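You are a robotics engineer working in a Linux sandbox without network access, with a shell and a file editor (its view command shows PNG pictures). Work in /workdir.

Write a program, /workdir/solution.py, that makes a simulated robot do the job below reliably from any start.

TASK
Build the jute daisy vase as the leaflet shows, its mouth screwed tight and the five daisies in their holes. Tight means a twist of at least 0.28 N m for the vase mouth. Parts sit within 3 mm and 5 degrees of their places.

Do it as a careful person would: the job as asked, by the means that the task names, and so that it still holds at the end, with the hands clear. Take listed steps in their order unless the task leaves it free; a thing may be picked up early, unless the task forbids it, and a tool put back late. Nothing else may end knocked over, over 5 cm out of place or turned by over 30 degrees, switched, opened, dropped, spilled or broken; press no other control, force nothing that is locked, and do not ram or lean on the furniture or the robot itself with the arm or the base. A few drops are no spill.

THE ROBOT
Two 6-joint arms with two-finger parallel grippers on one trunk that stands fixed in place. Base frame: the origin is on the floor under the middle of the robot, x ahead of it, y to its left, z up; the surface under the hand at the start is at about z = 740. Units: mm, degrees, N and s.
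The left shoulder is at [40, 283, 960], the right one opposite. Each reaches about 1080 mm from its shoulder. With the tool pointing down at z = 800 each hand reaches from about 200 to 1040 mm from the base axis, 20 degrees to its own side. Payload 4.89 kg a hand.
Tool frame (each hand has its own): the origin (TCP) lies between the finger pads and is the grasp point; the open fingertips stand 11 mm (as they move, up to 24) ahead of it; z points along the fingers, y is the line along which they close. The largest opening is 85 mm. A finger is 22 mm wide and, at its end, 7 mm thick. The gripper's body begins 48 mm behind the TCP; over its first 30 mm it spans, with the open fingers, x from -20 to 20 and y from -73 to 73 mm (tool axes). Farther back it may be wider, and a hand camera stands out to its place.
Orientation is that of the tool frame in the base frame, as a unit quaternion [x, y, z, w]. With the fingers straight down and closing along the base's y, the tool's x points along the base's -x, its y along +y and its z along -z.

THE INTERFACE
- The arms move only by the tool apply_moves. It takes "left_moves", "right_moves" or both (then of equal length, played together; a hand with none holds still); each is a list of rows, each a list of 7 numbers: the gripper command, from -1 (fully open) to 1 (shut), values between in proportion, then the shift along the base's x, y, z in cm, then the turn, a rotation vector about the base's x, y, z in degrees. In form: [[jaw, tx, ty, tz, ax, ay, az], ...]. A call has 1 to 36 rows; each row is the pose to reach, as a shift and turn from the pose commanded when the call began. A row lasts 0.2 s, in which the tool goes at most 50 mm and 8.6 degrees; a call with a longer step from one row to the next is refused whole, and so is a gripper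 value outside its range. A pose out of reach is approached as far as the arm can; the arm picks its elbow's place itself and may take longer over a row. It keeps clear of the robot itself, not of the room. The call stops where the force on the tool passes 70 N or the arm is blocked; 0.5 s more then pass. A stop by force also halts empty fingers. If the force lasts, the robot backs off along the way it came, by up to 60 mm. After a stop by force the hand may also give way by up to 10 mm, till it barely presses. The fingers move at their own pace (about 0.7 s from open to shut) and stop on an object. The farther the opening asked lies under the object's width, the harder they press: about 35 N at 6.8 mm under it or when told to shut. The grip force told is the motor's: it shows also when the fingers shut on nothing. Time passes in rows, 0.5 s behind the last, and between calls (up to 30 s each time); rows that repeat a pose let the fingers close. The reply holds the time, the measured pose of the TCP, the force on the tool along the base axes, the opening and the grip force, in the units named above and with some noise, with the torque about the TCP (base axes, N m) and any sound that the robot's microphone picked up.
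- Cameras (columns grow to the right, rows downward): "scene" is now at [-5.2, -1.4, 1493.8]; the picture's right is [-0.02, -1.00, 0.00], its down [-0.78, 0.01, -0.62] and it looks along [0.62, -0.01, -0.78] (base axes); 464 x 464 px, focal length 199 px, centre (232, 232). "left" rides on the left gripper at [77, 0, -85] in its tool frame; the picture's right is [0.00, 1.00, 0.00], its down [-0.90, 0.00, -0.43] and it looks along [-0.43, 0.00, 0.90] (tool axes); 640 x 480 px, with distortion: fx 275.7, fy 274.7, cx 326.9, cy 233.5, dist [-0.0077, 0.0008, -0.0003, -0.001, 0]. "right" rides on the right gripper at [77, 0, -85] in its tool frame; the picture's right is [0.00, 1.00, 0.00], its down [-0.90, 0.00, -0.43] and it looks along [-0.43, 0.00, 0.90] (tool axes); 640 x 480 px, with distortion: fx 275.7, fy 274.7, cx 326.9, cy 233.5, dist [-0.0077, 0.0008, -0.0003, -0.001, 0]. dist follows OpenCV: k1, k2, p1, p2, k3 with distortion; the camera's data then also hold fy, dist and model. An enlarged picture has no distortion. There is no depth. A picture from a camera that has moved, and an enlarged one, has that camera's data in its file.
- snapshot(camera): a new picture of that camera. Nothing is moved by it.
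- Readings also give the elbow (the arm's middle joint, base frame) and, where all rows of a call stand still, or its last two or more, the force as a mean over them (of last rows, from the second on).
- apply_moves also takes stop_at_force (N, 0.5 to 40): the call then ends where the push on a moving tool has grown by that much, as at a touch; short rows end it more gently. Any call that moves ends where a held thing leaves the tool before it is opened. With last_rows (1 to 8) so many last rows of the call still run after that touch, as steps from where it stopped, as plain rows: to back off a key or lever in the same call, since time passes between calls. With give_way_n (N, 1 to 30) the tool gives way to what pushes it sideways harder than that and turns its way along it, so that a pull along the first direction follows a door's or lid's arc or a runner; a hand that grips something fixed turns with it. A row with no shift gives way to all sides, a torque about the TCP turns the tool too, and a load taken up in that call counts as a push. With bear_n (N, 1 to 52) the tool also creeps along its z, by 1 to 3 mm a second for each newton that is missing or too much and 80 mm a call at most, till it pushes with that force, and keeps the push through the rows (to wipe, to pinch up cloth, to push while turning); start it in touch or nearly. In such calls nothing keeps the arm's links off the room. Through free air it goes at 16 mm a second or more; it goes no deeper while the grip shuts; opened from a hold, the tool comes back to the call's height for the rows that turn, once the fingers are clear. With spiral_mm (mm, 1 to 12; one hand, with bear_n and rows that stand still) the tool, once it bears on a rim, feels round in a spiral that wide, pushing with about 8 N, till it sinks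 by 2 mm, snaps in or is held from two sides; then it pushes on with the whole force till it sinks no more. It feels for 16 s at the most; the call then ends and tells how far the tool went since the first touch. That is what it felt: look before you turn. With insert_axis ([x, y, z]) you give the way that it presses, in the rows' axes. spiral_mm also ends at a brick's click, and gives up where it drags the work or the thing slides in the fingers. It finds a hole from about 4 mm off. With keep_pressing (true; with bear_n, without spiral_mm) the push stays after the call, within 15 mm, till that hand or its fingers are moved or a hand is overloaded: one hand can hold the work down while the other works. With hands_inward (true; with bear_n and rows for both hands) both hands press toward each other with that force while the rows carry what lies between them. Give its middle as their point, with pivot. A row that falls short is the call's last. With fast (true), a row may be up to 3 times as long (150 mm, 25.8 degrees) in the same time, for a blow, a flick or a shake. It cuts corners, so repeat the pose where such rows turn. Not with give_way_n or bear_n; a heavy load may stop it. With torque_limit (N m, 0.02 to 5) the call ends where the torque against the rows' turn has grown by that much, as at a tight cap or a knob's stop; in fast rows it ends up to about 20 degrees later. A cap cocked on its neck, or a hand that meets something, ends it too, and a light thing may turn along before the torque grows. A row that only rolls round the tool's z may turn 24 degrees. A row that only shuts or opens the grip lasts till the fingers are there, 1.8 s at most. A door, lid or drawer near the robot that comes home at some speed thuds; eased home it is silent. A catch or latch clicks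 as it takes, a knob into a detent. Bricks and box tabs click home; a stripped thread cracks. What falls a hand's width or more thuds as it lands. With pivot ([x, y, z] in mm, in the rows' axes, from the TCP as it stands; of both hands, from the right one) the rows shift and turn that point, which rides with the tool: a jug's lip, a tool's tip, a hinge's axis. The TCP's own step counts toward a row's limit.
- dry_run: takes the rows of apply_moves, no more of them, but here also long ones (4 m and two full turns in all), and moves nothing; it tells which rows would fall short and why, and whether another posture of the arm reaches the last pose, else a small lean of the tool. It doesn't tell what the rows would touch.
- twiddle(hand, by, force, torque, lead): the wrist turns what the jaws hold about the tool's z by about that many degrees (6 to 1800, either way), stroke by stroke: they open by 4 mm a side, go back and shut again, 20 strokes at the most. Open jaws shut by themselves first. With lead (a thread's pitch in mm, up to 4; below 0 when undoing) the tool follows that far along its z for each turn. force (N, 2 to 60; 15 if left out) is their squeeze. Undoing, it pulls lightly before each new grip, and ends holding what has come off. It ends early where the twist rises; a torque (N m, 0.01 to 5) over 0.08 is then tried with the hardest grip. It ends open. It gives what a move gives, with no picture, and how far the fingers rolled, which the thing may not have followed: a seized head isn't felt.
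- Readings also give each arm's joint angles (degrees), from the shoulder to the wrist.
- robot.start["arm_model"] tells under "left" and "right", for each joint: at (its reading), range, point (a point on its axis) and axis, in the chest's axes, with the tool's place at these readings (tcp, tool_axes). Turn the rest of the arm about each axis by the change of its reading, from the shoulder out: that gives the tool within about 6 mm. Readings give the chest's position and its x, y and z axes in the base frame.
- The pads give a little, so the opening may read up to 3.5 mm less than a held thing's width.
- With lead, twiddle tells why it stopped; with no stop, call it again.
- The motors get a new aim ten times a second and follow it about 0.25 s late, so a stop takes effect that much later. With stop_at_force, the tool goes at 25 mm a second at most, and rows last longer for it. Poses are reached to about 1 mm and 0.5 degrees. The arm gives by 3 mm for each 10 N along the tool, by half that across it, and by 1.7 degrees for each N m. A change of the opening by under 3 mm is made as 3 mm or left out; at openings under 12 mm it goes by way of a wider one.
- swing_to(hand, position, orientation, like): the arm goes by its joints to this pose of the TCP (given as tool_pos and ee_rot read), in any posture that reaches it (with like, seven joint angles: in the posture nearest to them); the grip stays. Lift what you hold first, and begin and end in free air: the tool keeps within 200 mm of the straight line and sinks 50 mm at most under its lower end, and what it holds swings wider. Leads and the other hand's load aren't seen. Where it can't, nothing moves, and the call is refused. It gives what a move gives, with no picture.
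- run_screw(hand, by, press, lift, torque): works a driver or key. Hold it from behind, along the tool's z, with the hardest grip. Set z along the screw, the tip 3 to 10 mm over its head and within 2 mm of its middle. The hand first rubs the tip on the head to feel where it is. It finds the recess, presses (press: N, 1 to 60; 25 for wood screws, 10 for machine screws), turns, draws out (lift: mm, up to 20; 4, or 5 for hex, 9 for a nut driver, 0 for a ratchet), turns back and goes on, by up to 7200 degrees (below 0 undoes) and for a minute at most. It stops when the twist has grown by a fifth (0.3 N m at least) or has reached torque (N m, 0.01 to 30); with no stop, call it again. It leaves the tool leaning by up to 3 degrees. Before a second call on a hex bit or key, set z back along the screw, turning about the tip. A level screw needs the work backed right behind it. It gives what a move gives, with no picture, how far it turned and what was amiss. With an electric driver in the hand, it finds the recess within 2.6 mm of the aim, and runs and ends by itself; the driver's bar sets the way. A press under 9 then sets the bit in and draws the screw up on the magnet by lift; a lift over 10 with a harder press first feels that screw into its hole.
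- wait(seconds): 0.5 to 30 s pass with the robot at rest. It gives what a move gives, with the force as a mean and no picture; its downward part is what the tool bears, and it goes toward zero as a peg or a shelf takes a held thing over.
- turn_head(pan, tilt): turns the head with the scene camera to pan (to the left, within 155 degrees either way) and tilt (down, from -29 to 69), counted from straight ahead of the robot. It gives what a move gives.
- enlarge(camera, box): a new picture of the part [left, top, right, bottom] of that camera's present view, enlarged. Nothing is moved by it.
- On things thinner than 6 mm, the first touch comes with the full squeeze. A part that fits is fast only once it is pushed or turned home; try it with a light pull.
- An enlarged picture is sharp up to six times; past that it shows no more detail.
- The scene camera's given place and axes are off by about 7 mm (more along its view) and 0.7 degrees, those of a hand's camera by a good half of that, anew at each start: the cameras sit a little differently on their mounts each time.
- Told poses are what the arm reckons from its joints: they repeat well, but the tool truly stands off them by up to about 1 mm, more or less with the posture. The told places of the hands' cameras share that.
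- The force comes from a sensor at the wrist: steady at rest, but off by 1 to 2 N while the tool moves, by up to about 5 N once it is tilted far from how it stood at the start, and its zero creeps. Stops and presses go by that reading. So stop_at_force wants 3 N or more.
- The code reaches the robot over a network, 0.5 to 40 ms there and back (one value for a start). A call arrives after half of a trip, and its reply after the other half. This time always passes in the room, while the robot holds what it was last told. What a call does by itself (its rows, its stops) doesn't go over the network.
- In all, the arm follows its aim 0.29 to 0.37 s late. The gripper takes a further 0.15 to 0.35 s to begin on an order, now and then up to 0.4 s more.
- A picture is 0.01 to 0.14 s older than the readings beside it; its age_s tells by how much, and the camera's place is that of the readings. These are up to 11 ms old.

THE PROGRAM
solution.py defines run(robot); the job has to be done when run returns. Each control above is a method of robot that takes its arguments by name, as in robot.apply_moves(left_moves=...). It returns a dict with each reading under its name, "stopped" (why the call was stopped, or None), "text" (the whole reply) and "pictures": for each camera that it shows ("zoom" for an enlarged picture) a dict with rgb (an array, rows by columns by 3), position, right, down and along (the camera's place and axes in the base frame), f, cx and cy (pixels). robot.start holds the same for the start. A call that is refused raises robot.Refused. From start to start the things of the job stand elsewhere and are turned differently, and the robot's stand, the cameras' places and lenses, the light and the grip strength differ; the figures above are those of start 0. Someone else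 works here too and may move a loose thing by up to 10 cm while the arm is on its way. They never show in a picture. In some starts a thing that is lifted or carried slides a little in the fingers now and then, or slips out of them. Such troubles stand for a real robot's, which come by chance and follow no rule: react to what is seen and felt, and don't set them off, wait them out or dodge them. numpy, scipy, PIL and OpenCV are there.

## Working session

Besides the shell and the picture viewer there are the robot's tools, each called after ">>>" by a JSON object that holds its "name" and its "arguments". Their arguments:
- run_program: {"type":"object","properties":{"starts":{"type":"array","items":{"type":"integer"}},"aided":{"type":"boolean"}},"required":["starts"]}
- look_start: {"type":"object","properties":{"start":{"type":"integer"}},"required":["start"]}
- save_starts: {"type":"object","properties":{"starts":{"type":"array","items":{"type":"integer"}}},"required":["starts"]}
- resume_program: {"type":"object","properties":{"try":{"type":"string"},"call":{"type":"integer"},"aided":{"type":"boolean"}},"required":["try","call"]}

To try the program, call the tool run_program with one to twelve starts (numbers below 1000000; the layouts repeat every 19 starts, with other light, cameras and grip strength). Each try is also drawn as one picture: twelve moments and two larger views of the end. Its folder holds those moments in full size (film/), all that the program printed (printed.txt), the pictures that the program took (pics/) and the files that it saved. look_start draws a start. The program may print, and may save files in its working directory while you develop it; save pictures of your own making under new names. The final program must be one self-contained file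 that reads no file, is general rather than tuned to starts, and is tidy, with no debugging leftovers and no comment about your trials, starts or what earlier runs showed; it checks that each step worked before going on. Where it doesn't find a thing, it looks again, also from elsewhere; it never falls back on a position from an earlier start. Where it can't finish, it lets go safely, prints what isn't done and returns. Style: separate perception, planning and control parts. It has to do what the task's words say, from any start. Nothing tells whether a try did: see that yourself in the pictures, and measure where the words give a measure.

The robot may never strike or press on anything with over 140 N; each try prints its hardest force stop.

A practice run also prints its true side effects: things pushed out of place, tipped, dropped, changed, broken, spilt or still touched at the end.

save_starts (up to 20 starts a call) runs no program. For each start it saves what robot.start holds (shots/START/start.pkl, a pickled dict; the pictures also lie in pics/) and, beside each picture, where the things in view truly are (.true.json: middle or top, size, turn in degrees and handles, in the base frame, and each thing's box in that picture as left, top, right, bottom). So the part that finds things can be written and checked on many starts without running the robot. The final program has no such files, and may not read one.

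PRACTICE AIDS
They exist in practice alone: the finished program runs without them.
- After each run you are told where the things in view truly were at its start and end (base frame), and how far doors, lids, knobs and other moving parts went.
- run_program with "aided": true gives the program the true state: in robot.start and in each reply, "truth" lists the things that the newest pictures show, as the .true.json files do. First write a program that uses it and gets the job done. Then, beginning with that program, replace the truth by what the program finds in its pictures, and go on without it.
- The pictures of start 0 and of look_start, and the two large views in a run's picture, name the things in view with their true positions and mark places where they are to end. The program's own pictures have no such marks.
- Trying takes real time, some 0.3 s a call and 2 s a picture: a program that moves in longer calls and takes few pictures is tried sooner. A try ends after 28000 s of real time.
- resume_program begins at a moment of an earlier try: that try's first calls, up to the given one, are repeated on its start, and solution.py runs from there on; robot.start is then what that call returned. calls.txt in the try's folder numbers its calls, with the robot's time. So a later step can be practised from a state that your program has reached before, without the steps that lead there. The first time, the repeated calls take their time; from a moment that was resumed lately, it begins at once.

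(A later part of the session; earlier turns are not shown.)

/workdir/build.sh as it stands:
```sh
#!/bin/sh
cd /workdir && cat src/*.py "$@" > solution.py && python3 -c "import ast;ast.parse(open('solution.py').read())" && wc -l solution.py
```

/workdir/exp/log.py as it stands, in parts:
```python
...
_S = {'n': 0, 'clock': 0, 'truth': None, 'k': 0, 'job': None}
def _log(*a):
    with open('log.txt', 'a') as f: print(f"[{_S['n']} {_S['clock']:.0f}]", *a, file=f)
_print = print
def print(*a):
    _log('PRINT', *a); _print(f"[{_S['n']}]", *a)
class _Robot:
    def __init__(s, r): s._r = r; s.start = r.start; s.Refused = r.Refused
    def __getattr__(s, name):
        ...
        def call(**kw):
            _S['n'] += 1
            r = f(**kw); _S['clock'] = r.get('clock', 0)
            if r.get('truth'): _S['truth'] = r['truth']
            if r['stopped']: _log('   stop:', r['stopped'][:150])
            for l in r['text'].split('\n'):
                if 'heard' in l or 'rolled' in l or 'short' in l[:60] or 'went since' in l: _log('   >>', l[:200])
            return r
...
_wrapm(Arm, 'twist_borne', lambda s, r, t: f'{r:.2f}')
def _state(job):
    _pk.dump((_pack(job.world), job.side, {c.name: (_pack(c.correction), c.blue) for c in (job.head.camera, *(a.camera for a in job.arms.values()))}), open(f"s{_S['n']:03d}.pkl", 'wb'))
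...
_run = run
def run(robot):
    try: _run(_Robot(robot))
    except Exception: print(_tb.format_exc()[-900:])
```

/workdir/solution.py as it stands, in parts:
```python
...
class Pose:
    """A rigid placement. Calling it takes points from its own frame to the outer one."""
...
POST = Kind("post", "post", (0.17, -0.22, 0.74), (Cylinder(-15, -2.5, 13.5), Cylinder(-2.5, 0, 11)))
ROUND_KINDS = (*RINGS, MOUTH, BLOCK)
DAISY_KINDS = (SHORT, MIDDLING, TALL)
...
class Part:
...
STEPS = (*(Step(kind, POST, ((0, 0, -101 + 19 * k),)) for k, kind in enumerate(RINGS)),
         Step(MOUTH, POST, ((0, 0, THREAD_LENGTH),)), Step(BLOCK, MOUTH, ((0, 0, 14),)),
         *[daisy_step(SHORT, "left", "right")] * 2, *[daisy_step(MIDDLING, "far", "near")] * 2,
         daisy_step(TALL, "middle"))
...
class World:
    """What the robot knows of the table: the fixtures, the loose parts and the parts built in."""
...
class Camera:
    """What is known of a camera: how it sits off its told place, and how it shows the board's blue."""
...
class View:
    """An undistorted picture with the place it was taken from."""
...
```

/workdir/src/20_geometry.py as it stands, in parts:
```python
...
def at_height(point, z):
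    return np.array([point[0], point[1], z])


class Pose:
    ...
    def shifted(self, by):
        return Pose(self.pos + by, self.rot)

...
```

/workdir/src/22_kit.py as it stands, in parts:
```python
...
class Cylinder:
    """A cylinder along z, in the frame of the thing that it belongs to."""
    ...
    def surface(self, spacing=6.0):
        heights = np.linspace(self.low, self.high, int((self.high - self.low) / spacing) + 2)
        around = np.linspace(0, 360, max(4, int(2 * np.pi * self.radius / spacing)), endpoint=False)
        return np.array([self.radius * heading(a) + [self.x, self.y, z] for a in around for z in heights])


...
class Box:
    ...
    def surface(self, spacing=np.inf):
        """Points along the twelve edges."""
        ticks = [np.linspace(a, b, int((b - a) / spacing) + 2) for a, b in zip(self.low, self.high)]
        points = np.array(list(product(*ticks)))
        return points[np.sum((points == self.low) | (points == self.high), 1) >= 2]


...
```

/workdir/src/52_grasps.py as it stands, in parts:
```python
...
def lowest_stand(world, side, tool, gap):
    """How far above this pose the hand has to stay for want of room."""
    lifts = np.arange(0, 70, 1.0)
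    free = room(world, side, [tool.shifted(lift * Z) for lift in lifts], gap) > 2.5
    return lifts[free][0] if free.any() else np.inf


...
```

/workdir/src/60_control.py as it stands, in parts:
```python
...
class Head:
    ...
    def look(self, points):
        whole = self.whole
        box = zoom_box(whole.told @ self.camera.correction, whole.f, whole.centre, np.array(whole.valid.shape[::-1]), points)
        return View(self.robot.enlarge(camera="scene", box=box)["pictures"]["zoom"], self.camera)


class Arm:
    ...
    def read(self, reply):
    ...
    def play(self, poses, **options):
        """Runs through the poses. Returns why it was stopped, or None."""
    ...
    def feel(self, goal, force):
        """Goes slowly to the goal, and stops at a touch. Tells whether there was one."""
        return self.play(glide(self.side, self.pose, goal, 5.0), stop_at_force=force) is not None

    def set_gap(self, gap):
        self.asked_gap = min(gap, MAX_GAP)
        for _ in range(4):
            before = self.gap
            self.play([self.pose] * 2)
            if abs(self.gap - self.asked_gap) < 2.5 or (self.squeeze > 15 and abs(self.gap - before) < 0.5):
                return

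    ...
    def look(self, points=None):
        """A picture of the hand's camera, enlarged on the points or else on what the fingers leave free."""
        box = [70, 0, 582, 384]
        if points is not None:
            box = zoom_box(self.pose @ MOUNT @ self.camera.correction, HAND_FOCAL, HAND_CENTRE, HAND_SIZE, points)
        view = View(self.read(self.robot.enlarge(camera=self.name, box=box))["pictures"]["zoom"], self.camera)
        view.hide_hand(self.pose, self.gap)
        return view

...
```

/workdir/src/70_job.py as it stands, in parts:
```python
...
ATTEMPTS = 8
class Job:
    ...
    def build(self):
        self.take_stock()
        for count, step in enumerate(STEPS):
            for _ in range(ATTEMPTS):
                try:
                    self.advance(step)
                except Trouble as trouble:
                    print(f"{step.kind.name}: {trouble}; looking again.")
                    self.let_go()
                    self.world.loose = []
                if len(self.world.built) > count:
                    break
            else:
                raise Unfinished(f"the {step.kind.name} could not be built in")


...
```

```bash
cd /workdir && python3 - <<'E'
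import re
p='src/60_control.py'; s=open(p).read()
s=s.replace('view = View(self.read(self.robot.enlarge(camera=self.name, box=box))["pictures"]["zoom"], self.camera)','view = View(self.robot.enlarge(camera=self.name, box=box)["pictures"]["zoom"], self.camera)')
open(p,'w').write(s)
p='exp/log.py'; s=open(p).read()
s=s.replace('''def _log(*a):
    with open('log.txt', 'a') as f: print(f"[{_S['n']} {_S['clock']:.0f}]", *a, file=f)
_print = print
''','''_print = print
def _log(*a):
    with open('log.txt', 'a') as f: _print(f"[{_S['n']} {_S['clock']:.0f}]", *a, file=f)
''')
s=s.replace("_S['clock'] = r.get('clock', 0)","_S['clock'] = r.get('clock', _S['clock'])")
s=s.replace("if r['stopped']:","if r.get('stopped'):")
s=s.replace('''def _state(job):''','''_KINDS = {k.name: k for k in (*ROUND_KINDS, *DAISY_KINDS, POST)}
def _unpack(o):
    if isinstance(o, list): return [_unpack(x) for x in o]
    if isinstance(o, tuple) and o and isinstance(o[0], str):
        if o[0] == 'P': return Pose(o[1], o[2])
        if o[0] == 'T': return Part(_KINDS[o[1]], _unpack(o[2]), o[3])
        if o[0] == 'K': return _KINDS[o[1]]
        if o[0] == 'W': return World(*(_unpack(x) for x in o[1:]))
        if o[0] == 'V':
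            v = View.__new__(View); v.rgb = o[1].astype(np.float32); h, w = v.rgb.shape[:2]
            v.valid = np.unpackbits(o[2])[:h * w].reshape(h, w).astype(np.float32); v.f, v.centre = o[3], o[4]
            v.told, v.pose = _unpack(o[5]), _unpack(o[6]); v.camera = Camera(o[7], _unpack(o[8]), o[9]); return v
    return o
_RESUME = None
_stock = Job.take_stock
def _take_stock(s):
    if _RESUME is None: return _stock(s)
    import base64
    w, s.side, cams = _pk.loads(base64.b64decode(_RESUME[1])); s.world = _unpack(w)
    for c in (s.head.camera, *(a.camera for a in s.arms.values())): c.correction, c.blue = _unpack(cams[c.name][0]), cams[c.name][1]
    for a in s.arms.values(): a.asked_gap = a.gap
Job.take_stock = _take_stock
def _state(job):''')
s=s.replace('''    try: _run(_Robot(robot))''','''    r = _Robot(robot)
    if _RESUME: _S['n'] = _RESUME[0]; r.start = r.wait(seconds=0.5)
    try: _run(r)''')
open(p,'w').write(s)
E
cat > res.sh <<'E'
#!/bin/sh
# res.sh runs/NNN_startS CALL : dev build that resumes from the state saved at that call
cd /workdir && ./build.sh exp/log.py $3 && python3 -c "
import base64,sys
print('\n_RESUME = (%d, %r)' % ($2, base64.b64encode(open('$1/s%03d.pkl' % $2,'rb').read())))" >> solution.py
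E
chmod +x res.sh
python3 - <<'E'
p='/workdir/src/70_job.py'; s=open(p).read()
s=s.replace('''        for count, step in enumerate(STEPS):
            for _ in range(ATTEMPTS):''','''        for count, step in list(enumerate(STEPS))[len(self.world.built):]:
            for _ in range(ATTEMPTS):''')
open(p,'w').write(s)
E
./build.sh exp/log.py
```

```text
1832 solution.py
```

>>> {"name": "run_program", "arguments": {"starts": [1,14], "aided": true}}

```text
start 1: the program ran to its end; ended at 504 s after 238 calls; force stops 0; side effects: none; picture: runs/013_start1/film.png
truly, at the start (base frame, mm): green wound ring middle [641.0, 265.0, 758.0], turned 101.0 degrees; cream wound ring middle [813.0, 134.0, 758.0], turned -165.0 degrees; red wound ring middle [783.0, 366.0, 758.0], turned -129.0 degrees; beige wound ring middle [765.0, 255.0, 758.0], turned -90.0 degrees; purple wound ring middle [742.0, 448.0, 749.0], turned -175.0 degrees; five-hole stem block middle [667.0, -188.0, 762.0], turned -23.0 degrees; short twine daisy middle [636.0, 28.0, 764.0], turned -21.0 degrees; short twine daisy middle [743.0, -91.0, 764.0], turned 175.0 degrees; middling twine daisy middle [843.0, 201.0, 753.0], turned 161.0 degrees; middling twine daisy middle [791.0, -330.0, 749.0], turned 178.0 degrees; tall twine daisy middle [868.0, -72.0, 757.0], turned -132.0 degrees; vase mouth middle [675.0, -60.0, 764.0], turned -90.0 degrees; vase foot middle [725.0, 55.0, 812.0], turned -90.0 degrees; project board middle [725.0, 55.0, 756.0], turned -90.0 degrees
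truly, at the end (base frame, mm): green wound ring middle [640.0, 266.0, 758.0], turned 105.0 degrees; cream wound ring middle [813.0, 134.0, 758.0], turned -165.0 degrees; red wound ring middle [783.0, 366.0, 758.0], turned -129.0 degrees; beige wound ring middle [765.0, 255.0, 758.0], turned -90.0 degrees; purple wound ring middle [742.0, 448.0, 749.0], turned -175.0 degrees; five-hole stem block middle [667.0, -188.0, 762.0], turned -23.0 degrees; short twine daisy middle [636.0, 28.0, 764.0], turned -21.0 degrees; short twine daisy middle [743.0, -91.0, 764.0], turned 175.0 degrees; middling twine daisy middle [844.0, 200.0, 753.0], turned 161.0 degrees; middling twine daisy middle [791.0, -330.0, 749.0], turned 178.0 degrees; tall twine daisy middle [868.0, -72.0, 757.0], turned -132.0 degrees; vase mouth middle [675.0, -60.0, 764.0], turned -90.0 degrees
[33] green ring: the fingers did not close on it; looking again.
[62] green ring: the fingers did not close on it; looking again.
[91] green ring: the fingers did not close on it; looking again.
[120] green ring: the fingers did not close on it; looking again.
[149] green ring: the fingers did not close on it; looking again.
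[178] green ring: the fingers did not close on it; looking again.
[207] green ring: the fingers did not close on it; looking again.
[236] green ring: the fingers did not close on it; looking again.
[237] Not done: the green ring could not be built in.

start 14: the program ran to its end; ended at 500 s after 235 calls; force stops 0; side effects: none; picture: runs/013_start14/film.png
truly, at the start (base frame, mm): green wound ring middle [681.0, 135.0, 758.0], turned -155.0 degrees; cream wound ring middle [819.0, 86.0, 758.0], turned -101.0 degrees; red wound ring middle [694.0, 255.0, 758.0], turned 145.0 degrees; beige wound ring middle [825.0, -16.0, 758.0], turned 8.0 degrees; purple wound ring middle [801.0, 258.0, 758.0], turned -23.0 degrees; five-hole stem block middle [629.0, -146.0, 762.0], turned -115.0 degrees; short twine daisy middle [725.0, -350.0, 763.0], turned -147.0 degrees; short twine daisy middle [779.0, -149.0, 780.0], turned -90.0 degrees; middling twine daisy middle [723.0, -140.0, 758.0], turned -39.0 degrees; middling twine daisy middle [830.0, -379.0, 753.0], turned -13.0 degrees; tall twine daisy middle [779.0, -245.0, 803.0], turned -90.0 degrees; vase mouth middle [635.0, -34.0, 764.0], turned -84.0 degrees; vase foot middle [725.0, -45.0, 812.0], turned -90.0 degrees
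truly, at the end (base frame, mm): green wound ring middle [726.0, 195.0, 758.0], turned -162.0 degrees; cream wound ring middle [819.0, 86.0, 758.0], turned -101.0 degrees; red wound ring middle [694.0, 255.0, 758.0], turned 145.0 degrees; beige wound ring middle [825.0, -16.0, 758.0], turned 8.0 degrees; purple wound ring middle [801.0, 258.0, 758.0], turned -23.0 degrees; five-hole stem block middle [629.0, -146.0, 762.0], turned -115.0 degrees; short twine daisy middle [724.0, -350.0, 764.0], turned -147.0 degrees; short twine daisy middle [780.0, -150.0, 779.0], turned -90.0 degrees; middling twine daisy middle [721.0, -139.0, 758.0], turned -39.0 degrees; middling twine daisy middle [833.0, -379.0, 752.0], turned -13.0 degrees; tall twine daisy middle [779.0, -245.0, 803.0], turned -90.0 degrees; vase mouth middle [635.0, -34.0, 764.0], turned -84.0 degrees
[32] green ring: the fingers did not close on it; looking again.
[61] green ring: the fingers did not close on it; looking again.
[89] green ring: the fingers did not close on it; looking again.
[117] green ring: the fingers did not close on it; looking again.
[146] green ring: the fingers did not close on it; looking again.
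[175] green ring: the fingers did not close on it; looking again.
[204] green ring: the fingers did not close on it; looking again.
[233] green ring: the fingers did not close on it; looking again.
[234] Not done: the green ring could not be built in.
```

```bash
cd /workdir && head -60 runs/013_start1/log.txt | cut -c1-230; head -45 runs/013_start1/calls.txt | cut -c1-200
```

```text
[22 34]   find_parts 
      stem block at [ 666.89 -187.12  761.5 ] tilt 0.4 score 0.87 err [-0.11  0.88 -0.5 ] true tilt 0 yaw -23.0
      red ring at [782.62 366.62 757.6 ] tilt 1.2 score 0.80 err [-0.38  0.62 -0.4 ] true tilt 0 yaw -129.0
      cream ring at [812.56 134.88 758.26] tilt 1.5 score 0.76 err [-0.44  0.88  0.26] true tilt 0 yaw -165.0
      beige ring at [764.76 255.67 757.78] tilt 1.9 score 0.76 err [-0.24  0.67 -0.22] true tilt 0 yaw -90.0
      purple ring at [741.58 448.78 748.48] tilt 0.7 score 0.74 err [-0.42  0.78 -0.52] true tilt 0 yaw -175.0
      vase mouth at [674.77 -59.05 763.69] tilt 0.3 score 0.73 err [-0.23  0.95 -0.31] true tilt 0 yaw -90.0
      green ring at [640.6  265.71 757.78] tilt 0.7 score 0.71 err [-0.4   0.71 -0.22] true tilt 0 yaw 101.0
      middling white daisy at [ 792.5  -295.79  754.02] tilt 80.5 score 0.86 err [ 0.04 -0.28 -0.75] true tilt 80 yaw 178.0
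      tall pink daisy at [908.3  -96.01 760.11] tilt 84.8 score 0.78 err [ 0.66  0.88 -1.14] true tilt 84 yaw -132.0
      middling white daisy at [853.97 233.67 753.73] tilt 87.5 score 0.77 err [-0.23 -0.46 -0.83] true tilt 87 yaw 161.0
      short red daisy at [745.37 -67.11 762.24] tilt 91.6 score 0.74 err [-0.06  0.02 -1.1 ] true tilt 90 yaw 175.0
      short red daisy at [627.43   6.5  762.4 ] tilt 91.7 score 0.71 err [-0.1   0.94 -0.89] true tilt 90 yaw -21.0 (11.6s)
[22 34] STEP green ring
[22 34]   plan_move green ring side 1 builds True slant 0 lean 1 w 47.0 cost 0.9 (1.1s)
[27 62]   refit green ring at [640.94 265.55 757.64] tilt 0.2 score 0.86 err [-0.06  0.55 -0.36] true tilt 0 yaw 101.0 moved 0.4 (0.1s)
[27 62]   plan_move green ring side 1 builds True slant 0 lean 0 w 47.0 cost 0.9 (0.7s)
[30 67]   feel False left [ 0.61 -0.1   0.32] F [-0.2 -0.2  0.2]
[32 70]   grip False gap 39.0 of 47.0 squeeze 31.6
[33 72] PRINT green ring: the fingers did not close on it; looking again.
[34 73] STEP green ring
[51 102]   find_parts 
      stem block at [ 666.86 -187.01  761.52] tilt 1.0 score 0.84 err [-0.14  0.99 -0.48] true tilt 0 yaw -23.0
      red ring at [782.86 366.7  757.59] tilt 1.1 score 0.81 err [-0.14  0.7  -0.41] true tilt 0 yaw -129.0
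      vase mouth at [674.75 -59.07 763.73] tilt 0.5 score 0.76 err [-0.25  0.93 -0.27] true tilt 0 yaw -90.0
      cream ring at [812.77 134.65 758.16] tilt 1.1 score 0.76 err [-0.23  0.65  0.16] true tilt 0 yaw -165.0
      green ring at [640.43 265.65 757.79] tilt 0.7 score 0.75 err [ 0.43  0.65 -0.21] true tilt 0 yaw 101.0
      beige ring at [764.77 255.8  757.9 ] tilt 2.1 score 0.75 err [-0.23  0.8  -0.1 ] true tilt 0 yaw -90.0
      purple ring at [741.65 448.89 748.56] tilt 0.8 score 0.73 err [-0.35  0.89 -0.44] true tilt 0 yaw -175.0
      middling white daisy at [ 792.32 -295.72  754.09] tilt 80.1 score 0.87 err [ 0.04 -0.18 -0.9 ] true tilt 80 yaw 178.0
      tall pink daisy at [908.35 -96.1  760.27] tilt 84.6 score 0.79 err [ 0.77  0.85 -1.16] true tilt 84 yaw -132.0
      middling white daisy at [854.   233.55 753.53] tilt 88.3 score 0.79 err [-0.4  -0.53 -0.51] true tilt 87 yaw 161.0
      short red daisy at [745.34 -67.02 762.24] tilt 91.9 score 0.75 err [-0.14  0.12 -0.95] true tilt 90 yaw 175.0
      short red daisy at [627.61   6.03 762.32] tilt 91.3 score 0.69 err [ 0.02  0.5  -1.15] true tilt 90 yaw -21.0 (12.3s)
[51 102]   plan_move green ring side 1 builds True slant 0 lean 1 w 47.0 cost 0.9 (1.2s)
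[56 124]   refit green ring at [640.3  265.64 757.91] tilt 0.5 score 0.81 err [ 0.3   0.64 -0.09] true tilt 0 yaw 101.0 moved 0.2 (0.1s)
[56 124]   plan_move green ring side 1 builds True slant 0 lean 0 w 47.0 cost 0.9 (0.7s)
[59 130]   feel False left [ 0.57 -0.28 -0.05] F [0.5 0.  0.6]
[61 133]   grip False gap 38.4 of 47.0 squeeze 31.6
[62 135] PRINT green ring: the fingers did not close on it; looking again.
[63 136] STEP green ring
[80 164]   find_parts 
      stem block at [ 666.93 -187.01  761.27] tilt 0.3 score 0.88 err [-0.07  0.99 -0.73] true tilt 0 yaw -23.0
      red ring at [782.9  366.84 757.56] tilt 1.1 score 0.82 err [-0.1   0.84 -0.44] true tilt 0 yaw -129.0
      beige ring at [764.8  255.97 757.91] tilt 2.1 score 0.78 err [-0.2   0.97 -0.09] true tilt 0 yaw -90.0
      vase mouth at [674.88 -58.84 763.94] tilt 0.3 score 0.76 err [-0.12  1.16 -0.06] true tilt 0 yaw -90.0
      green ring at [640.3  265.96 757.8 ] tilt 0.6 score 0.76 err [ 0.3   0.96 -0.2 ] true tilt 0 yaw 102.0
      cream ring at [812.72 135.05 758.4 ] tilt 1.2 score 0.74 err [-0.28  1.05  0.4 ] true tilt 0 yaw -165.0
      purple ring at [741.69 449.05 748.62] tilt 0.7 score 0.74 err [-0.31  1.05 -0.38] true tilt 0 yaw -175.0
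      middling white daisy at [ 792.54 -295.9   753.67] tilt 80.2 score 0.87 err [ 0.18 -0.36 -1.27] true tilt 80 yaw 178.0
      middling white daisy at [853.88 233.7  753.84] tilt 88.4 score 0.79 err [-0.6  -0.35 -0.12] true tilt 87 yaw 161.0
      tall pink daisy at [908.52 -95.96 760.21] tilt 84.6 score 0.79 err [ 0.89  0.92 -1.2 ] true tilt 84 yaw -132.0
      short red daisy at [745.53 -67.03 762.14] tilt 92.1 score 0.76 err [ 0.01  0.12 -0.98] true tilt 90 yaw 175.0
      short red daisy at [627.56   6.47 762.61] tilt 91.6 score 0.69 err [ 0.07  0.9  -0.72] true tilt 90 yaw -21.0 (11.9s)
[80 164]   plan_move green ring side 1 builds True slant 0 lean 1 w 47.0 cost 0.9 (1.1s)
[85 186]   refit green ring at [640.09 265.8  757.94] tilt 0.2 score 0.85 err [ 0.09  0.8  -0.06] true tilt 0 yaw 102.0 moved 0.3 (0.1s)
[85 186]   plan_move green ring side 1 builds True slant 0 lean 0 w 47.0 cost 0.9 (0.7s)
[88 191]   feel False left [ 0.35 -0.15  0.42] F [-0.2  0.   0.4]
[90 194]   grip False gap 38.7 of 47.0 squeeze 23.4
[91 196] PRINT green ring: the fingers did not close on it; looking again.
1 1.1 s turn_head
2 1.1 s snapshot
3 3.0 s apply_moves
4 5.5 s apply_moves
5 5.5 s enlarge
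6 9.3 s apply_moves
7 9.4 s enlarge
8 12.7 s apply_moves
9 12.7 s enlarge
10 14.8 s apply_moves
11 14.8 s enlarge
12 18.1 s apply_moves
13 18.1 s enlarge
14 21.8 s apply_moves
15 25.5 s apply_moves
16 25.5 s enlarge
17 28.8 s apply_moves
18 28.9 s enlarge
19 31.0 s apply_moves
20 31.0 s enlarge
21 34.3 s apply_moves
22 34.3 s enlarge
23 57.6 s apply_moves
24 60.0 s apply_moves
25 60.1 s enlarge
26 61.6 s apply_moves
27 61.6 s enlarge
28 63.6 s apply_moves
29 64.7 s apply_moves
30 67.0 s apply_moves
31 69.2 s apply_moves
32 70.3 s apply_moves
33 72.0 s apply_moves
34 73.2 s apply_moves
35 77.5 s apply_moves
36 77.5 s enlarge
37 80.8 s apply_moves
38 80.9 s enlarge
39 83.0 s apply_moves
40 83.0 s enlarge
41 86.3 s apply_moves
42 86.3 s enlarge
43 90.0 s apply_moves
44 93.7 s apply_moves
45 93.8 s enlarge
```

```bash
cd /workdir && ls exp runs; cat exp/base.py | head -80; grep -n "grip" runs/013_start14/log.txt | cut -c1-150; grep -n "gap" runs/008_start0/printed.txt | head -20 | cut -c1-220
```

```text
exp:
base.py
ctl0.py
e1.py
e2.py
e3.py
e4.py
log.py

runs:
002_start1
003_start0
004_start0
005_start0
006_start0
007_start2
008_start0
009_start0
010_start0
010_start2
010_start3
010_start5
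011_start0
011_start1
011_start12
011_start14
011_start15
011_start2
011_start3
011_start4
011_start5
011_start6
011_start7
011_start8
012_start1
012_start14
013_start1
013_start14
import numpy as np, cv2, pickle
from scipy.spatial.transform import Rotation as Rot
X,Y,Z=np.eye(3)
def unit(v):
    v=np.asarray(v,float); return v/np.linalg.norm(v)
def frame(z,x):
    z=unit(z); x=unit(np.asarray(x,float)-z*np.dot(x,z)); return np.column_stack([x,np.cross(z,x),z])
def turn(axis,deg): return Rot.from_rotvec(unit(axis)*np.radians(deg)).as_matrix()
DOWN=frame(-Z,-X)
MOUNT_P=np.array([76.5,0,-84.3]); _a=np.radians(25.6)
MOUNT_R=np.column_stack([[0,1,0],[-np.cos(_a),0,-np.sin(_a)],[-np.sin(_a),0,np.cos(_a)]])
def jaw_for(gap): return float(np.clip(1-2*gap/85,-1,1))
def tip(gap): return 11+np.sqrt(57.15**2-(gap/2-4.9)**2)-43.04
class Arm:
    def __init__(s,robot,name):
        s.robot=robot; s.name=name; s.side=1 if name=='left' else -1; s.jaw=-1.0; s.take(robot.start)
    def take(s,r):
        n=s.name; s.r=r
        s.pos=np.array(r[n+'_tool_pos']); s.rot=Rot.from_quat(r[n+'_ee_rot']).as_matrix()
        s.force=np.array(r[n+'_ft_force']); s.torque=np.array(r[n+'_ft_torque']); s.gap=r[n+'_finger_gap']; s.grip=r[n+'_grasp_force']
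        return r
    def wrist_axis(s,p,z):
        d=p-242*z-np.array([60,420*s.side,960]); phi=np.arctan2(d[1],d[0])+np.arcsin(s.side*133.9/np.hypot(d[0],d[1]))
        return unit(np.cross(z,[-np.sin(phi),np.cos(phi),0]))
    def roll(s,p,R):
        e=s.wrist_axis(p,R[:,2]); return np.degrees(np.arctan2(np.dot(np.cross(e,-R[:,0]),R[:,2]),np.dot(e,-R[:,0])))
    def path(s,p0,R0,p1,R1,step=40,dstep=7):
        r0,r1=s.roll(p0,R0),s.roll(p1,R1)
        def at(t):
            p=p0+(p1-p0)*t; z=unit(R0[:,2]*(1-t)+R1[:,2]*t)
            return p,frame(z,-turn(z,r0+(r1-r0)*t)@s.wrist_axis(p,z))
        P=[at(t) for t in np.linspace(0,1,13)]
        ang=max(np.degrees(Rot.from_matrix(a[1].T@b[1]).magnitude()) for a,b in zip(P,P[1:]))*12
        n=int(max(np.linalg.norm(p1-p0)/step,ang/dstep))+1
        return [at(t) for t in np.arange(1,n+1)/n]
    def play(s,poses,**kw):
        r=None
        for i in range(0,len(poses),36):
            rows=[[s.jaw,*((p-s.pos)/10),*np.degrees(Rot.from_matrix(R@s.rot.T).as_rotvec())] for p,R in poses[i:i+36]]
            r=s.take(s.robot.apply_moves(**{s.name+'_moves':[[float(v) for v in row] for row in rows]},**kw))
            if r['stopped']: print('  stopped:',r['stopped']); break
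        return r
    def go(s,p,R=None,gap=None,step=40,dstep=7,rest=1,**kw):
        if gap is not None: s.jaw=jaw_for(gap)
        R=s.rot if R is None else R; p=np.array(p,float)
        P=s.path(s.pos,s.rot,p,R,step,dstep)
        return s.play(P+[P[-1]]*rest,**kw)
    def set_gap(s,gap,rows=5):
        s.jaw=jaw_for(gap); return s.play([(s.pos,s.rot)]*rows)
    def aim(s,cam,target,up):
        Rc=frame(np.array(target,float)-cam,np.cross(up,np.array(target,float)-cam)*-1)
        R=Rc@MOUNT_R.T
        return np.array(cam)-R@MOUNT_P,R
    def zoom(s,target,k):
        Rc=s.rot@MOUNT_R; v=Rc.T@(np.array(target,float)-s.pos-s.rot@MOUNT_P)
        u=np.array([326.9+275.7*v[0]/v[2],233.5+274.7*v[1]/v[2]]); h=np.array([320,240])/k
        u=np.clip(u,h,np.array([640,480])-h)
        return s.robot.enlarge(camera=s.name,box=[int(round(t)) for t in (*(u-h),*(u+h))])
    def snap(s): return s.robot.snapshot(camera=s.name)
    def show(s,tag): print(tag,'t',s.r['clock'],'pos',s.pos,'F',s.force,'T',s.torque,'gap',s.gap,'grip',s.grip,extra(s.r))
def extra(r):
    return ' | '.join(l for l in r['text'].split('\n') if not l.startswith(('left_','right_','chest','head','clock','left joints','right joints')))
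def truth(robot,name,r=None):
    r=r or robot.snapshot(camera='scene')
    return [t for t in r['truth'] if t['name'].startswith(name)]
19:[31 70]   grip False gap 40.4 of 47.0 squeeze 20.2
39:[60 133]   grip False gap 39.6 of 47.0 squeeze 16.3
59:[88 196]   grip False gap 32.8 of 47.0 squeeze 0.1
79:[116 255]   grip False gap 40.0 of 47.0 squeeze 20.6
99:[145 314]   grip False gap 40.0 of 47.0 squeeze 20.6
119:[174 373]   grip False gap 40.0 of 47.0 squeeze 19.9
139:[203 433]   grip False gap 39.6 of 47.0 squeeze 19.5
159:[232 494]   grip False gap 40.0 of 47.0 squeeze 17.0
1:grip green t 8.9 pos [570.5  66.  775.3] F [0.3 0.7 0.6] T [-0.07  0.07  0.01] gap 41.3 grip 8.3 
3:down t 14.2 pos [675.1  55.  896.8] F [-0.1  0.9 -1.3] T [-0.14  0.    0.01] gap 45.1 grip 20.1 stopped in row 4 (left hand): the force on the tool changed by as much as was asked; the commanded pose now lies on the ro
4:open t 16.3 pos [674.9  55.  897.1] F [-0.1  0.8 -0.9] T [-0.12  0.01  0.01] gap 59.3 grip 0.0 heard: thud
5:grip cream t 23.4 pos [701.5 184.8 773.7] F [ 0.  -0.1  0.9] T [0.02 0.01 0.01] gap 49.7 grip 9.0 
7:down t 29.6 pos [675.9  55.4 895.8] F [-0.1  0.4 -0.7] T [-0.06 -0.01  0.01] gap 53.5 grip 23.4 stopped in row 4 (left hand): the force on the tool changed by as much as was asked; the commanded pose now lies on the ro
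8:open t 31.7 pos [675.9  55.4 895.8] F [-0.1  0.3 -0.8] T [-0.05 -0.02  0.01] gap 67.7 grip 0.0 
9:grip red t 39.2 pos [595.6 286.9 772.9] F [0.2 0.4 0.8] T [-0.05  0.03  0.02] gap 52.8 grip 6.4 
11:down t 45.7 pos [675.8  55.3 893.5] F [ 0.8  0.4 -0.8] T [-0.03  0.11  0.01] gap 56.4 grip 18.5 stopped in row 5 (left hand): the force on the tool changed by as much as was asked; the commanded pose now lies on the r
12:open t 47.8 pos [675.6  55.2 893.7] F [ 0.4  0.3 -0.3] T [-0.03  0.07  0.  ] gap 70.8 grip 0.1 
13:grip beige t 55.1 pos [768.7 262.5 774.7] F [-0.2  0.5  1.9] T [-0.01 -0.03  0.02] gap 46.1 grip 6.8 
15:down t 61.1 pos [675.3  55.2 896.4] F [ 0.3  0.4 -1.2] T [-0.06  0.03  0.  ] gap 49.7 grip 20.0 stopped in row 4 (left hand): the force on the tool changed by as much as was asked; the commanded pose now lies on the r
16:open t 63.2 pos [675.2  55.1 896.5] F [ 0.3  0.2 -1.1] T [-0.03  0.05  0.  ] gap 64.1 grip 0.1 
17:grip purple t 70.9 pos [749.8 343.3 776.2] F [-0.8  0.1  3.1] T [-0.05 -0.08  0.02] gap 37.7 grip 8.9 
19:down t 77.3 pos [675.4  54.6 898.1] F [-0.5  0.  -1.1] T [ 0.   -0.06  0.  ] gap 42.0 grip 22.1 stopped in row 4 (left hand): the force on the tool changed by as much as was asked; the commanded pose now lies on the r
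20:open t 79.4 pos [675.4  54.6 898.1] F [-0.7  0.  -1. ] T [ 0.01 -0.08  0.  ] gap 55.2 grip 0.1 
29:grip mouth t 86.3 pos [579.  -40.9 783. ] F [ 0.5  0.8 -0.3] T [-0.1   0.05  0.01] gap 58.8 grip 30.5 
31:down t 92.6 pos [675.6  54.7 902.9] F [-0.1 -0.9  0.1] T [ 0.09 -0.02  0.02] gap 58.8 grip 30.4 stopped in row 8 (left hand): the force on the tool changed by as much as was asked; the commanded pose now lies on the r
33:turn t 95.4 pos [675.4  54.4 902.4] F [1.  0.  5.2] T [0.04 0.04 0.05] gap 58.8 grip 30.4 
35:turn t 98.1 pos [675.7  54.5 901.9] F [-1.8  0.6  5.8] T [ 0.02 -0.15  0.05] gap 58.8 grip 30.2 
37:turn t 100.8 pos [675.5  54.4 902.4] F [-1.5 -0.3  3.8] T [ 0.11  0.01 -0.05] gap 58.8 grip 30.8 
```

View /workdir/runs/013_start1/film.png

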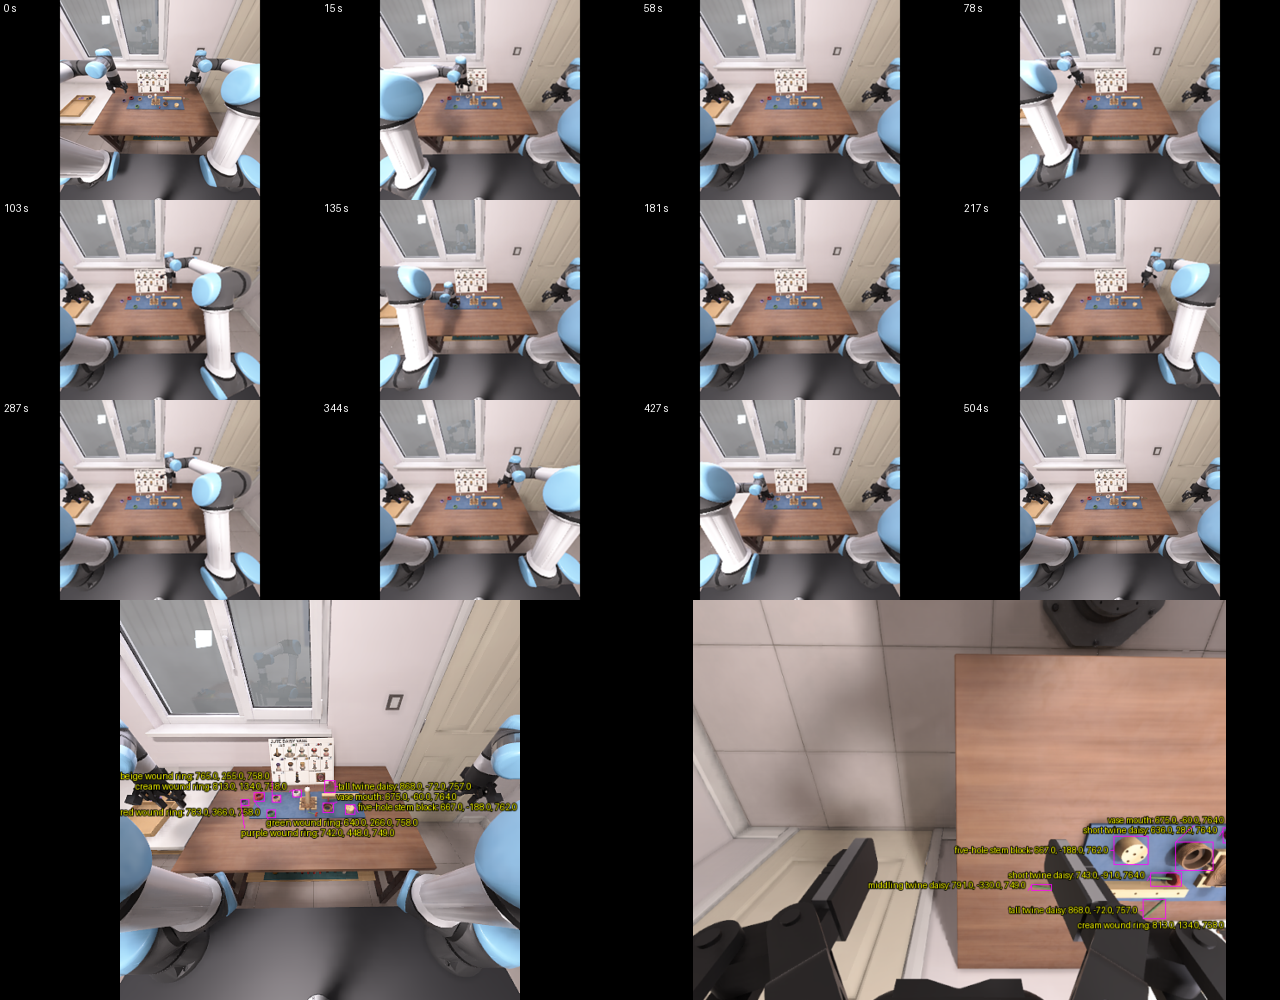

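```bash
cd /workdir && ls runs/008_start0 | head; cat exp/e1.py | head -60; sed -n 1,12p runs/008_start0/calls.txt
```

```text
calls.txt
film
film.png
pics
printed.txt
solution.py
def run(robot):
    L,Rr=Arm(robot,'left'),Arm(robot,'right')
    # side views of parts
    Rr.go([600,-400,1050])
    for tgt,cam in (([675,55,812],[500,55,850]),([595,287,758],[470,287,810]),([579,-42,764],[460,-42,815])):
        p,R=L.aim(np.array(cam,float),tgt,Z); print(p,L.roll(p,R))
        break
    for tgt,k in (([570,66,768],3),([595,287,768],3),([675,55,875],2),([579,-42,779],3)):
        for off in ([0,0,150],[-110,0,110]):
            p=np.array(tgt,float)+off+[76.5,0,-84.3]+[0,0,40]
            if off[0]: p+=[0,0,10]
            L.go([L.pos[0],L.pos[1],980],DOWN); L.go([p[0],p[1],980],DOWN); L.go(p,DOWN); L.zoom(tgt,k)
    L.go([L.pos[0],L.pos[1],1000],DOWN); L.go([450,300,1000],DOWN)
    for tgt,k in (([570,-192,775],3),([697,-205,758],2),([729,-146,830],1.5)):
        for off in ([0,0,190],[-110,0,170]):
            p=np.array(tgt,float)+off+[76.5,0,-84.3]
            Rr.go([Rr.pos[0],Rr.pos[1],980],DOWN); Rr.go([p[0],p[1],980],DOWN); Rr.go(p,DOWN); Rr.zoom(tgt,k)
    Rr.go([Rr.pos[0],Rr.pos[1],980],DOWN); Rr.go([450,-100,950],DOWN)
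    # view right gripper from the left camera
    R=frame(-Y*np.cos(np.radians(0))-Z*0.3,-Z)
    L.go([450,180,1000],frame([0,-1,-0.45],-Z)); L.snap(); L.show('L')
    Rr.go(Rr.pos,turn(Z,90)@DOWN); L.snap(); Rr.show('R')
    Rr.set_gap(35); L.snap(); Rr.show('R')
    Rr.set_gap(0); L.snap(); Rr.show('R')
    for g in (85,60,45,30,5):
        Rr.go([450,-100,790],DOWN,gap=g,rest=4); Rr.go([450,-100,745],stop_at_force=4,step=3); Rr.show('touch %d'%g); Rr.go([450,-100,790])
1 2.5 s apply_moves
2 4.5 s apply_moves
3 6.8 s apply_moves
4 8.9 s apply_moves
5 10.4 s apply_moves
6 11.7 s apply_moves
7 12.8 s apply_moves
8 14.2 s apply_moves
9 16.3 s apply_moves
10 17.2 s apply_moves
11 18.7 s apply_moves
12 21.1 s apply_moves
```

```bash
cd /workdir && sed -n 62,110p runs/008_start0/solution.py | cut -c1-200
```

```text
    return ' | '.join(l for l in r['text'].split('\n') if not l.startswith(('left_','right_','chest','head','clock','left joints','right joints')))
def truth(robot,name,r=None):
    r=r or robot.snapshot(camera='scene')
    return [t for t in r['truth'] if t['name'].startswith(name)]
def tell(robot,names):
    r=robot.snapshot(camera='scene')
    for t in r['truth']:
        if any(t['name'].startswith(n) for n in names): print('   truth',t['name'],t['centre'],t['yaw'],t['tilt'],{k:v for k,v in t.items() if k not in('name','centre','yaw','tilt','size','box','foot_
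def run(robot):
    L,Rr=Arm(robot,'left'),Arm(robot,'right')
    Rr.go([450,-560,1080],DOWN)
    T={t['name'].split()[0]:t for t in robot.start['truth']}
    B=np.array([675,55,0.])
    for i,n in enumerate(('green','cream','red','beige','purple')):
        c=np.array(T[n]['centre']); d=T[n]['size'][0]
        L.go([c[0],c[1],930],DOWN,gap=d+16,rest=0); L.go([c[0],c[1],753+tip(d)],step=25)
        L.set_gap(d-8); L.show('grip '+n); g=L.gap
        L.go([c[0],c[1],930],rest=0); L.go(B+[0,0,930],rest=0);  L.go(B+[0,0,875+tip(d)+4+5])
        L.go(B+[0,0,max(833,763+19*i+tip(d)+4-3)],stop_at_force=5,step=5); L.show('down')
        L.set_gap(d+12); L.show('open'); L.go(B+[0,0,930],rest=0)
    tell(robot,['green','cream','red','beige','purple','vase'])
    c=np.array([579,-42,764.]); d=60
    L.go([c[0],c[1],930],DOWN,gap=d+16,rest=0); L.go([c[0],c[1],764+tip(d)],step=25)
    L.set_gap(d-8); L.show('grip mouth')
    L.go([c[0],c[1],940],rest=0); L.go(B+[0,0,940],rest=0);  L.go(B+[0,0,875+tip(d)+15+5])
    L.go(B+[0,0,875+tip(d)+15-20],stop_at_force=5,step=2); L.show('down'); tell(robot,['vase m'])
    for k in range(6):
        L.jaw=jaw_for(52)
        L.go(L.pos,turn(-Z,60 if k<2 else -60 if k==2 else 60)@L.rot,bear_n=5,torque_limit=0.4); L.show('turn'); tell(robot,['vase m'])
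        if k==2: break
```

```bash
cd /workdir && cat > exp/x1.py <<'E'

def _grip(s, width):
    for under in (2, 5, 8, 14, 4):
        s.set_gap(width - under); s.play([s.pose] * 3); _log('asked', s.asked_gap, 'gap', s.gap, 'squeeze', s.squeeze)
        s.look(s.pose(Cylinder(0, 30, 35).surface()))
    s.held_gap = s.gap
    return True
Arm.grip = _grip
def _lower(s, arm, kind, tool):
    tool = tool.shifted(lowest_stand(s.world, arm.side, tool, arm.gap + 9) * Z)
    for k in range(8):
        arm.feel(Pose(at_height(arm.pose.pos, max(tool.pos[2], arm.pose.pos[2] - (4 if k < 4 else 20))), tool.rot), 6.0)
        _log('   z', arm.pose.pos, 'ring', (arm.pose @ arm.held.pose).pos, 'gap', arm.gap, arm.squeeze)
    return True
Job.lower = _lower
STEPS = STEPS[:2]
E
./res.sh runs/013_start1 22 exp/x1.py
```

```text
1848 solution.py
```

>>> {"name": "resume_program", "arguments": {"try": "013_start1", "call": 22, "aided": true}}

```text
start 1: the program ran to its end; ended at 252 s after 132 calls; force stops 0; side effects: none; picture: runs/014_start1/film.png
truly, at the start (base frame, mm): green wound ring middle [641.0, 265.0, 758.0], turned 101.0 degrees; cream wound ring middle [813.0, 134.0, 758.0], turned -165.0 degrees; red wound ring middle [783.0, 366.0, 758.0], turned -129.0 degrees; beige wound ring middle [765.0, 255.0, 758.0], turned -90.0 degrees; purple wound ring middle [742.0, 448.0, 749.0], turned -175.0 degrees; five-hole stem block middle [667.0, -188.0, 762.0], turned -23.0 degrees; short twine daisy middle [636.0, 28.0, 764.0], turned -21.0 degrees; short twine daisy middle [743.0, -91.0, 764.0], turned 175.0 degrees; middling twine daisy middle [843.0, 201.0, 753.0], turned 161.0 degrees; middling twine daisy middle [791.0, -330.0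, 749.0], turned 178.0 degrees; tall twine daisy middle [868.0, -72.0, 757.0], turned -132.0 degrees; vase mouth middle [675.0, -60.0, 764.0], turned -90.0 degrees; vase foot middle [725.0, 55.0, 812.0], turned -90.0 degrees; project board middle [725.0, 55.0, 756.0], turned -90.0 degrees
truly, at the end (base frame, mm): green wound ring middle [725.0, 55.0, 774.0], turned 82.0 degrees; cream wound ring middle [813.0, 134.0, 758.0], turned -165.0 degrees; red wound ring middle [783.0, 366.0, 758.0], turned -129.0 degrees; beige wound ring middle [765.0, 255.0, 758.0], turned -90.0 degrees; purple wound ring middle [742.0, 448.0, 749.0], turned -175.0 degrees; five-hole stem block middle [667.0, -188.0, 762.0], turned -23.0 degrees; short twine daisy middle [636.0, 28.0, 764.0], turned -21.0 degrees; short twine daisy middle [743.0, -91.0, 764.0], turned 175.0 degrees; middling twine daisy middle [843.0, 201.0, 753.0], turned 161.0 degrees; middling twine daisy middle [791.0, -330.0, 749.0], turned 178.0 degrees; tall twine daisy middle [868.0, -72.0, 757.0], turned -132.0 degrees; vase mouth middle [675.0, -60.0, 764.0], turned -90.0 degrees
truly, parts that move: light switch rocker turns from -7 (shut) to 7 (open) degrees: 7 at the start, 7 to 7 on the way, 7 at the end
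[67] green ring: it does not sit in its place; looking again.
[153] Not done: no green ring is to be found.
```

```bash
cd /workdir && head -50 runs/014_start1/log.txt | cut -c1-200; ls runs/014_start1/pics | grep png | head -30; ls runs/014_start1; cat mont.py
```

```text
[25 36] STEP green ring
[25 36]   plan_move green ring side 1 builds True slant 0 lean 1 w 47.0 cost 0.9 (1.1s)
[30 46]   refit green ring at [640.46 265.3  757.85] tilt 1.0 score 0.84 err [-0.54  0.3  -0.15] true tilt 0 yaw 101.0 moved 0.4 (0.1s)
[30 46]   plan_move green ring side 1 builds True slant 0 lean 1 w 47.0 cost 1.0 (0.7s)
[33 51]   feel False left [-0.29  0.21 -0.19] F [0.3 0.2 0.8]
[34 53]    stop: stopped in row 2 (left hand): the held thing left the tool; the commanded pose is now the measured one
[35 54] asked 45.0 gap 45.4 squeeze 1.0
[37 56]    stop: stopped in row 2 (left hand): the held thing left the tool; the commanded pose is now the measured one
[38 58]    stop: stopped in row 2 (left hand): the held thing left the tool; the commanded pose is now the measured one
[39 60]    stop: stopped in row 2 (left hand): the held thing left the tool; the commanded pose is now the measured one
[40 61] asked 42.0 gap 43.5 squeeze 5.1
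[43 64] asked 39.0 gap 41.6 squeeze 11.4
[47 68] asked 33.0 gap 39.0 squeeze 34.9
[50 71] asked 43.0 gap 44.5 squeeze 3.3
[54 75]   fit_base left post shift [-0.65 -0.68  0.  ] score 0.57 (0.0s)
[54 75]   fit_held green ring at [766.07  71.61 899.5 ] tilt 0.5 score 0.73 err [ 0.07 -0.39 -0.5 ] true tilt 1 yaw 82.0 slid [-0.08  0.47 -0.25] turned [ 0.02 -0.37  0.  ] (0.0s)
[56 78]   feel False left [ 0.37 -1.12 -0.1 ] F [ 0.4 -0.2  0. ]
[57 79]   feel False left [-0.2  0.3 -0.1] F [0.4 0.2 1.2]
[57 79]    z [724.6  54.5 903.8] ring [724.81  54.43 885.3 ] gap 44.5 3.8
[58 80]   feel False left [0.1 0.9 0. ] F [ 0.  -0.5  0.1]
[58 80]    z [724.7  55.4 899.8] ring [724.69  55.48 881.3 ] gap 44.5 3.4
[59 80]   feel False left [ 0.  -0.1 -0.3] F [0.1 0.  0.4]
[59 80]    z [724.7  55.3 895.5] ring [724.72  55.23 877.  ] gap 44.5 3.4
[60 81]   feel False left [-0.1  0.   0. ] F [0.  0.1 0. ]
[60 81]    z [724.6  55.3 891.5] ring [724.62  55.23 873.  ] gap 44.5 2.7
[61 83]   feel False left [ 0.  -0.4  0.3] F [-0.2 -0.1  0.4]
[61 83]    z [724.6  54.9 871.8] ring [724.71  54.96 853.3 ] gap 44.5 3.5
[62 85]   feel False left [0.1 0.1 0.4] F [-0.4  0.4  0.4]
[62 85]    z [724.7  55.  852.2] ring [724.81  55.06 833.7 ] gap 44.5 3.1
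[63 86]   feel False left [-0.1 -0.1 -0.4] F [0.1 0.3 0.3]
[63 86]    z [724.6  54.9 831.8] ring [724.71  54.96 813.3 ] gap 44.5 3.9
[64 88]    stop: stopped in row 4 (left hand): the force on the tool changed by as much as was asked; the commanded pose now lies on the row's line, as far along as th
[64 88]   feel True left [ 0.  -0.1 14.3] F [ 0.1 -0.2  0.4]
[64 88]    z [724.6  54.8 826.1] ring [724.62  54.73 807.6 ] gap 44.5 3.8
[67 90]   fit_built green ring at [722.86  54.68 779.04] tilt 1.7 score 0.65 err [-2.14 -0.32  5.04] true tilt 0 yaw 82.0 off [-1.63 -0.65  5.04] (0.0s)
[67 90] PRINT green ring: it does not sit in its place; looking again.
[68 92] STEP green ring
[85 121]   find_parts 
      cream ring at [812.62 135.07 758.29] tilt 1.5 score 0.75 err [-0.38  1.07  0.29] true tilt 0 yaw -165.0 (1.7s)
[102 153]   find_parts  (1.0s)
[119 185]   find_parts  (1.0s)
[136 216]   find_parts  (1.2s)
[153 248]   find_parts  (1.3s)
[153 248] PRINT Not done: no green ring is to be found.
028_zoom.png
032_scene.png
036_zoom.png
038_zoom.png
046_zoom.png
052_zoom.png
055_zoom.png
060_zoom.png
064_zoom.png
067_zoom.png
083_zoom.png
087_zoom.png
089_zoom.png
092_zoom.png
094_zoom.png
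098_zoom.png
101_zoom.png
103_zoom.png
105_zoom.png
108_zoom.png
110_zoom.png
112_zoom.png
115_zoom.png
118_zoom.png
121_zoom.png
123_zoom.png
125_zoom.png
128_zoom.png
130_zoom.png
132_zoom.png
calls.txt
d030_refit1.pkl
d054_fit_base2.pkl
d054_fit_held3.pkl
d067_fit_built4.pkl
d085_find_parts5.pkl
d102_find_parts6.pkl
d119_find_parts7.pkl
d136_find_parts8.pkl
d153_find_parts9.pkl
film
film.png
log.txt
pics
printed.txt
s025.pkl
s068.pkl
solution.py
import sys,cv2,numpy as np
def mont(files,cols,out,scale=1.0,label=True):
    ims=[cv2.imread(f) if isinstance(f,str) else f for f in files]
    h=max(i.shape[0] for i in ims); w=max(i.shape[1] for i in ims)
    rows=(len(ims)+cols-1)//cols
    M=np.zeros((rows*h,cols*w,3),np.uint8)
    for k,i in enumerate(ims):
        i=i.copy()
        if label and isinstance(files[k],str): cv2.putText(i,files[k].replace('runs/','').replace('/pics','')[-32:],(3,14),0,0.5,(0,255,255),1)
        M[k//cols*h:k//cols*h+i.shape[0],k%cols*w:k%cols*w+i.shape[1]]=i
    if scale!=1: M=cv2.resize(M,None,fx=scale,fy=scale,interpolation=cv2.INTER_AREA)
    cv2.imwrite(out,M)
if __name__=='__main__':
    mont(sys.argv[4:],int(sys.argv[2]),sys.argv[1],float(sys.argv[3]))
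```

```bash
cd /workdir && P=runs/014_start1/pics; python3 mont.py m1.png 3 0.7 $P/036_zoom.png $P/038_zoom.png $P/052_zoom.png $P/060_zoom.png $P/064_zoom.png $P/067_zoom.png $P/083_zoom.png
```

```text
(no output)
```

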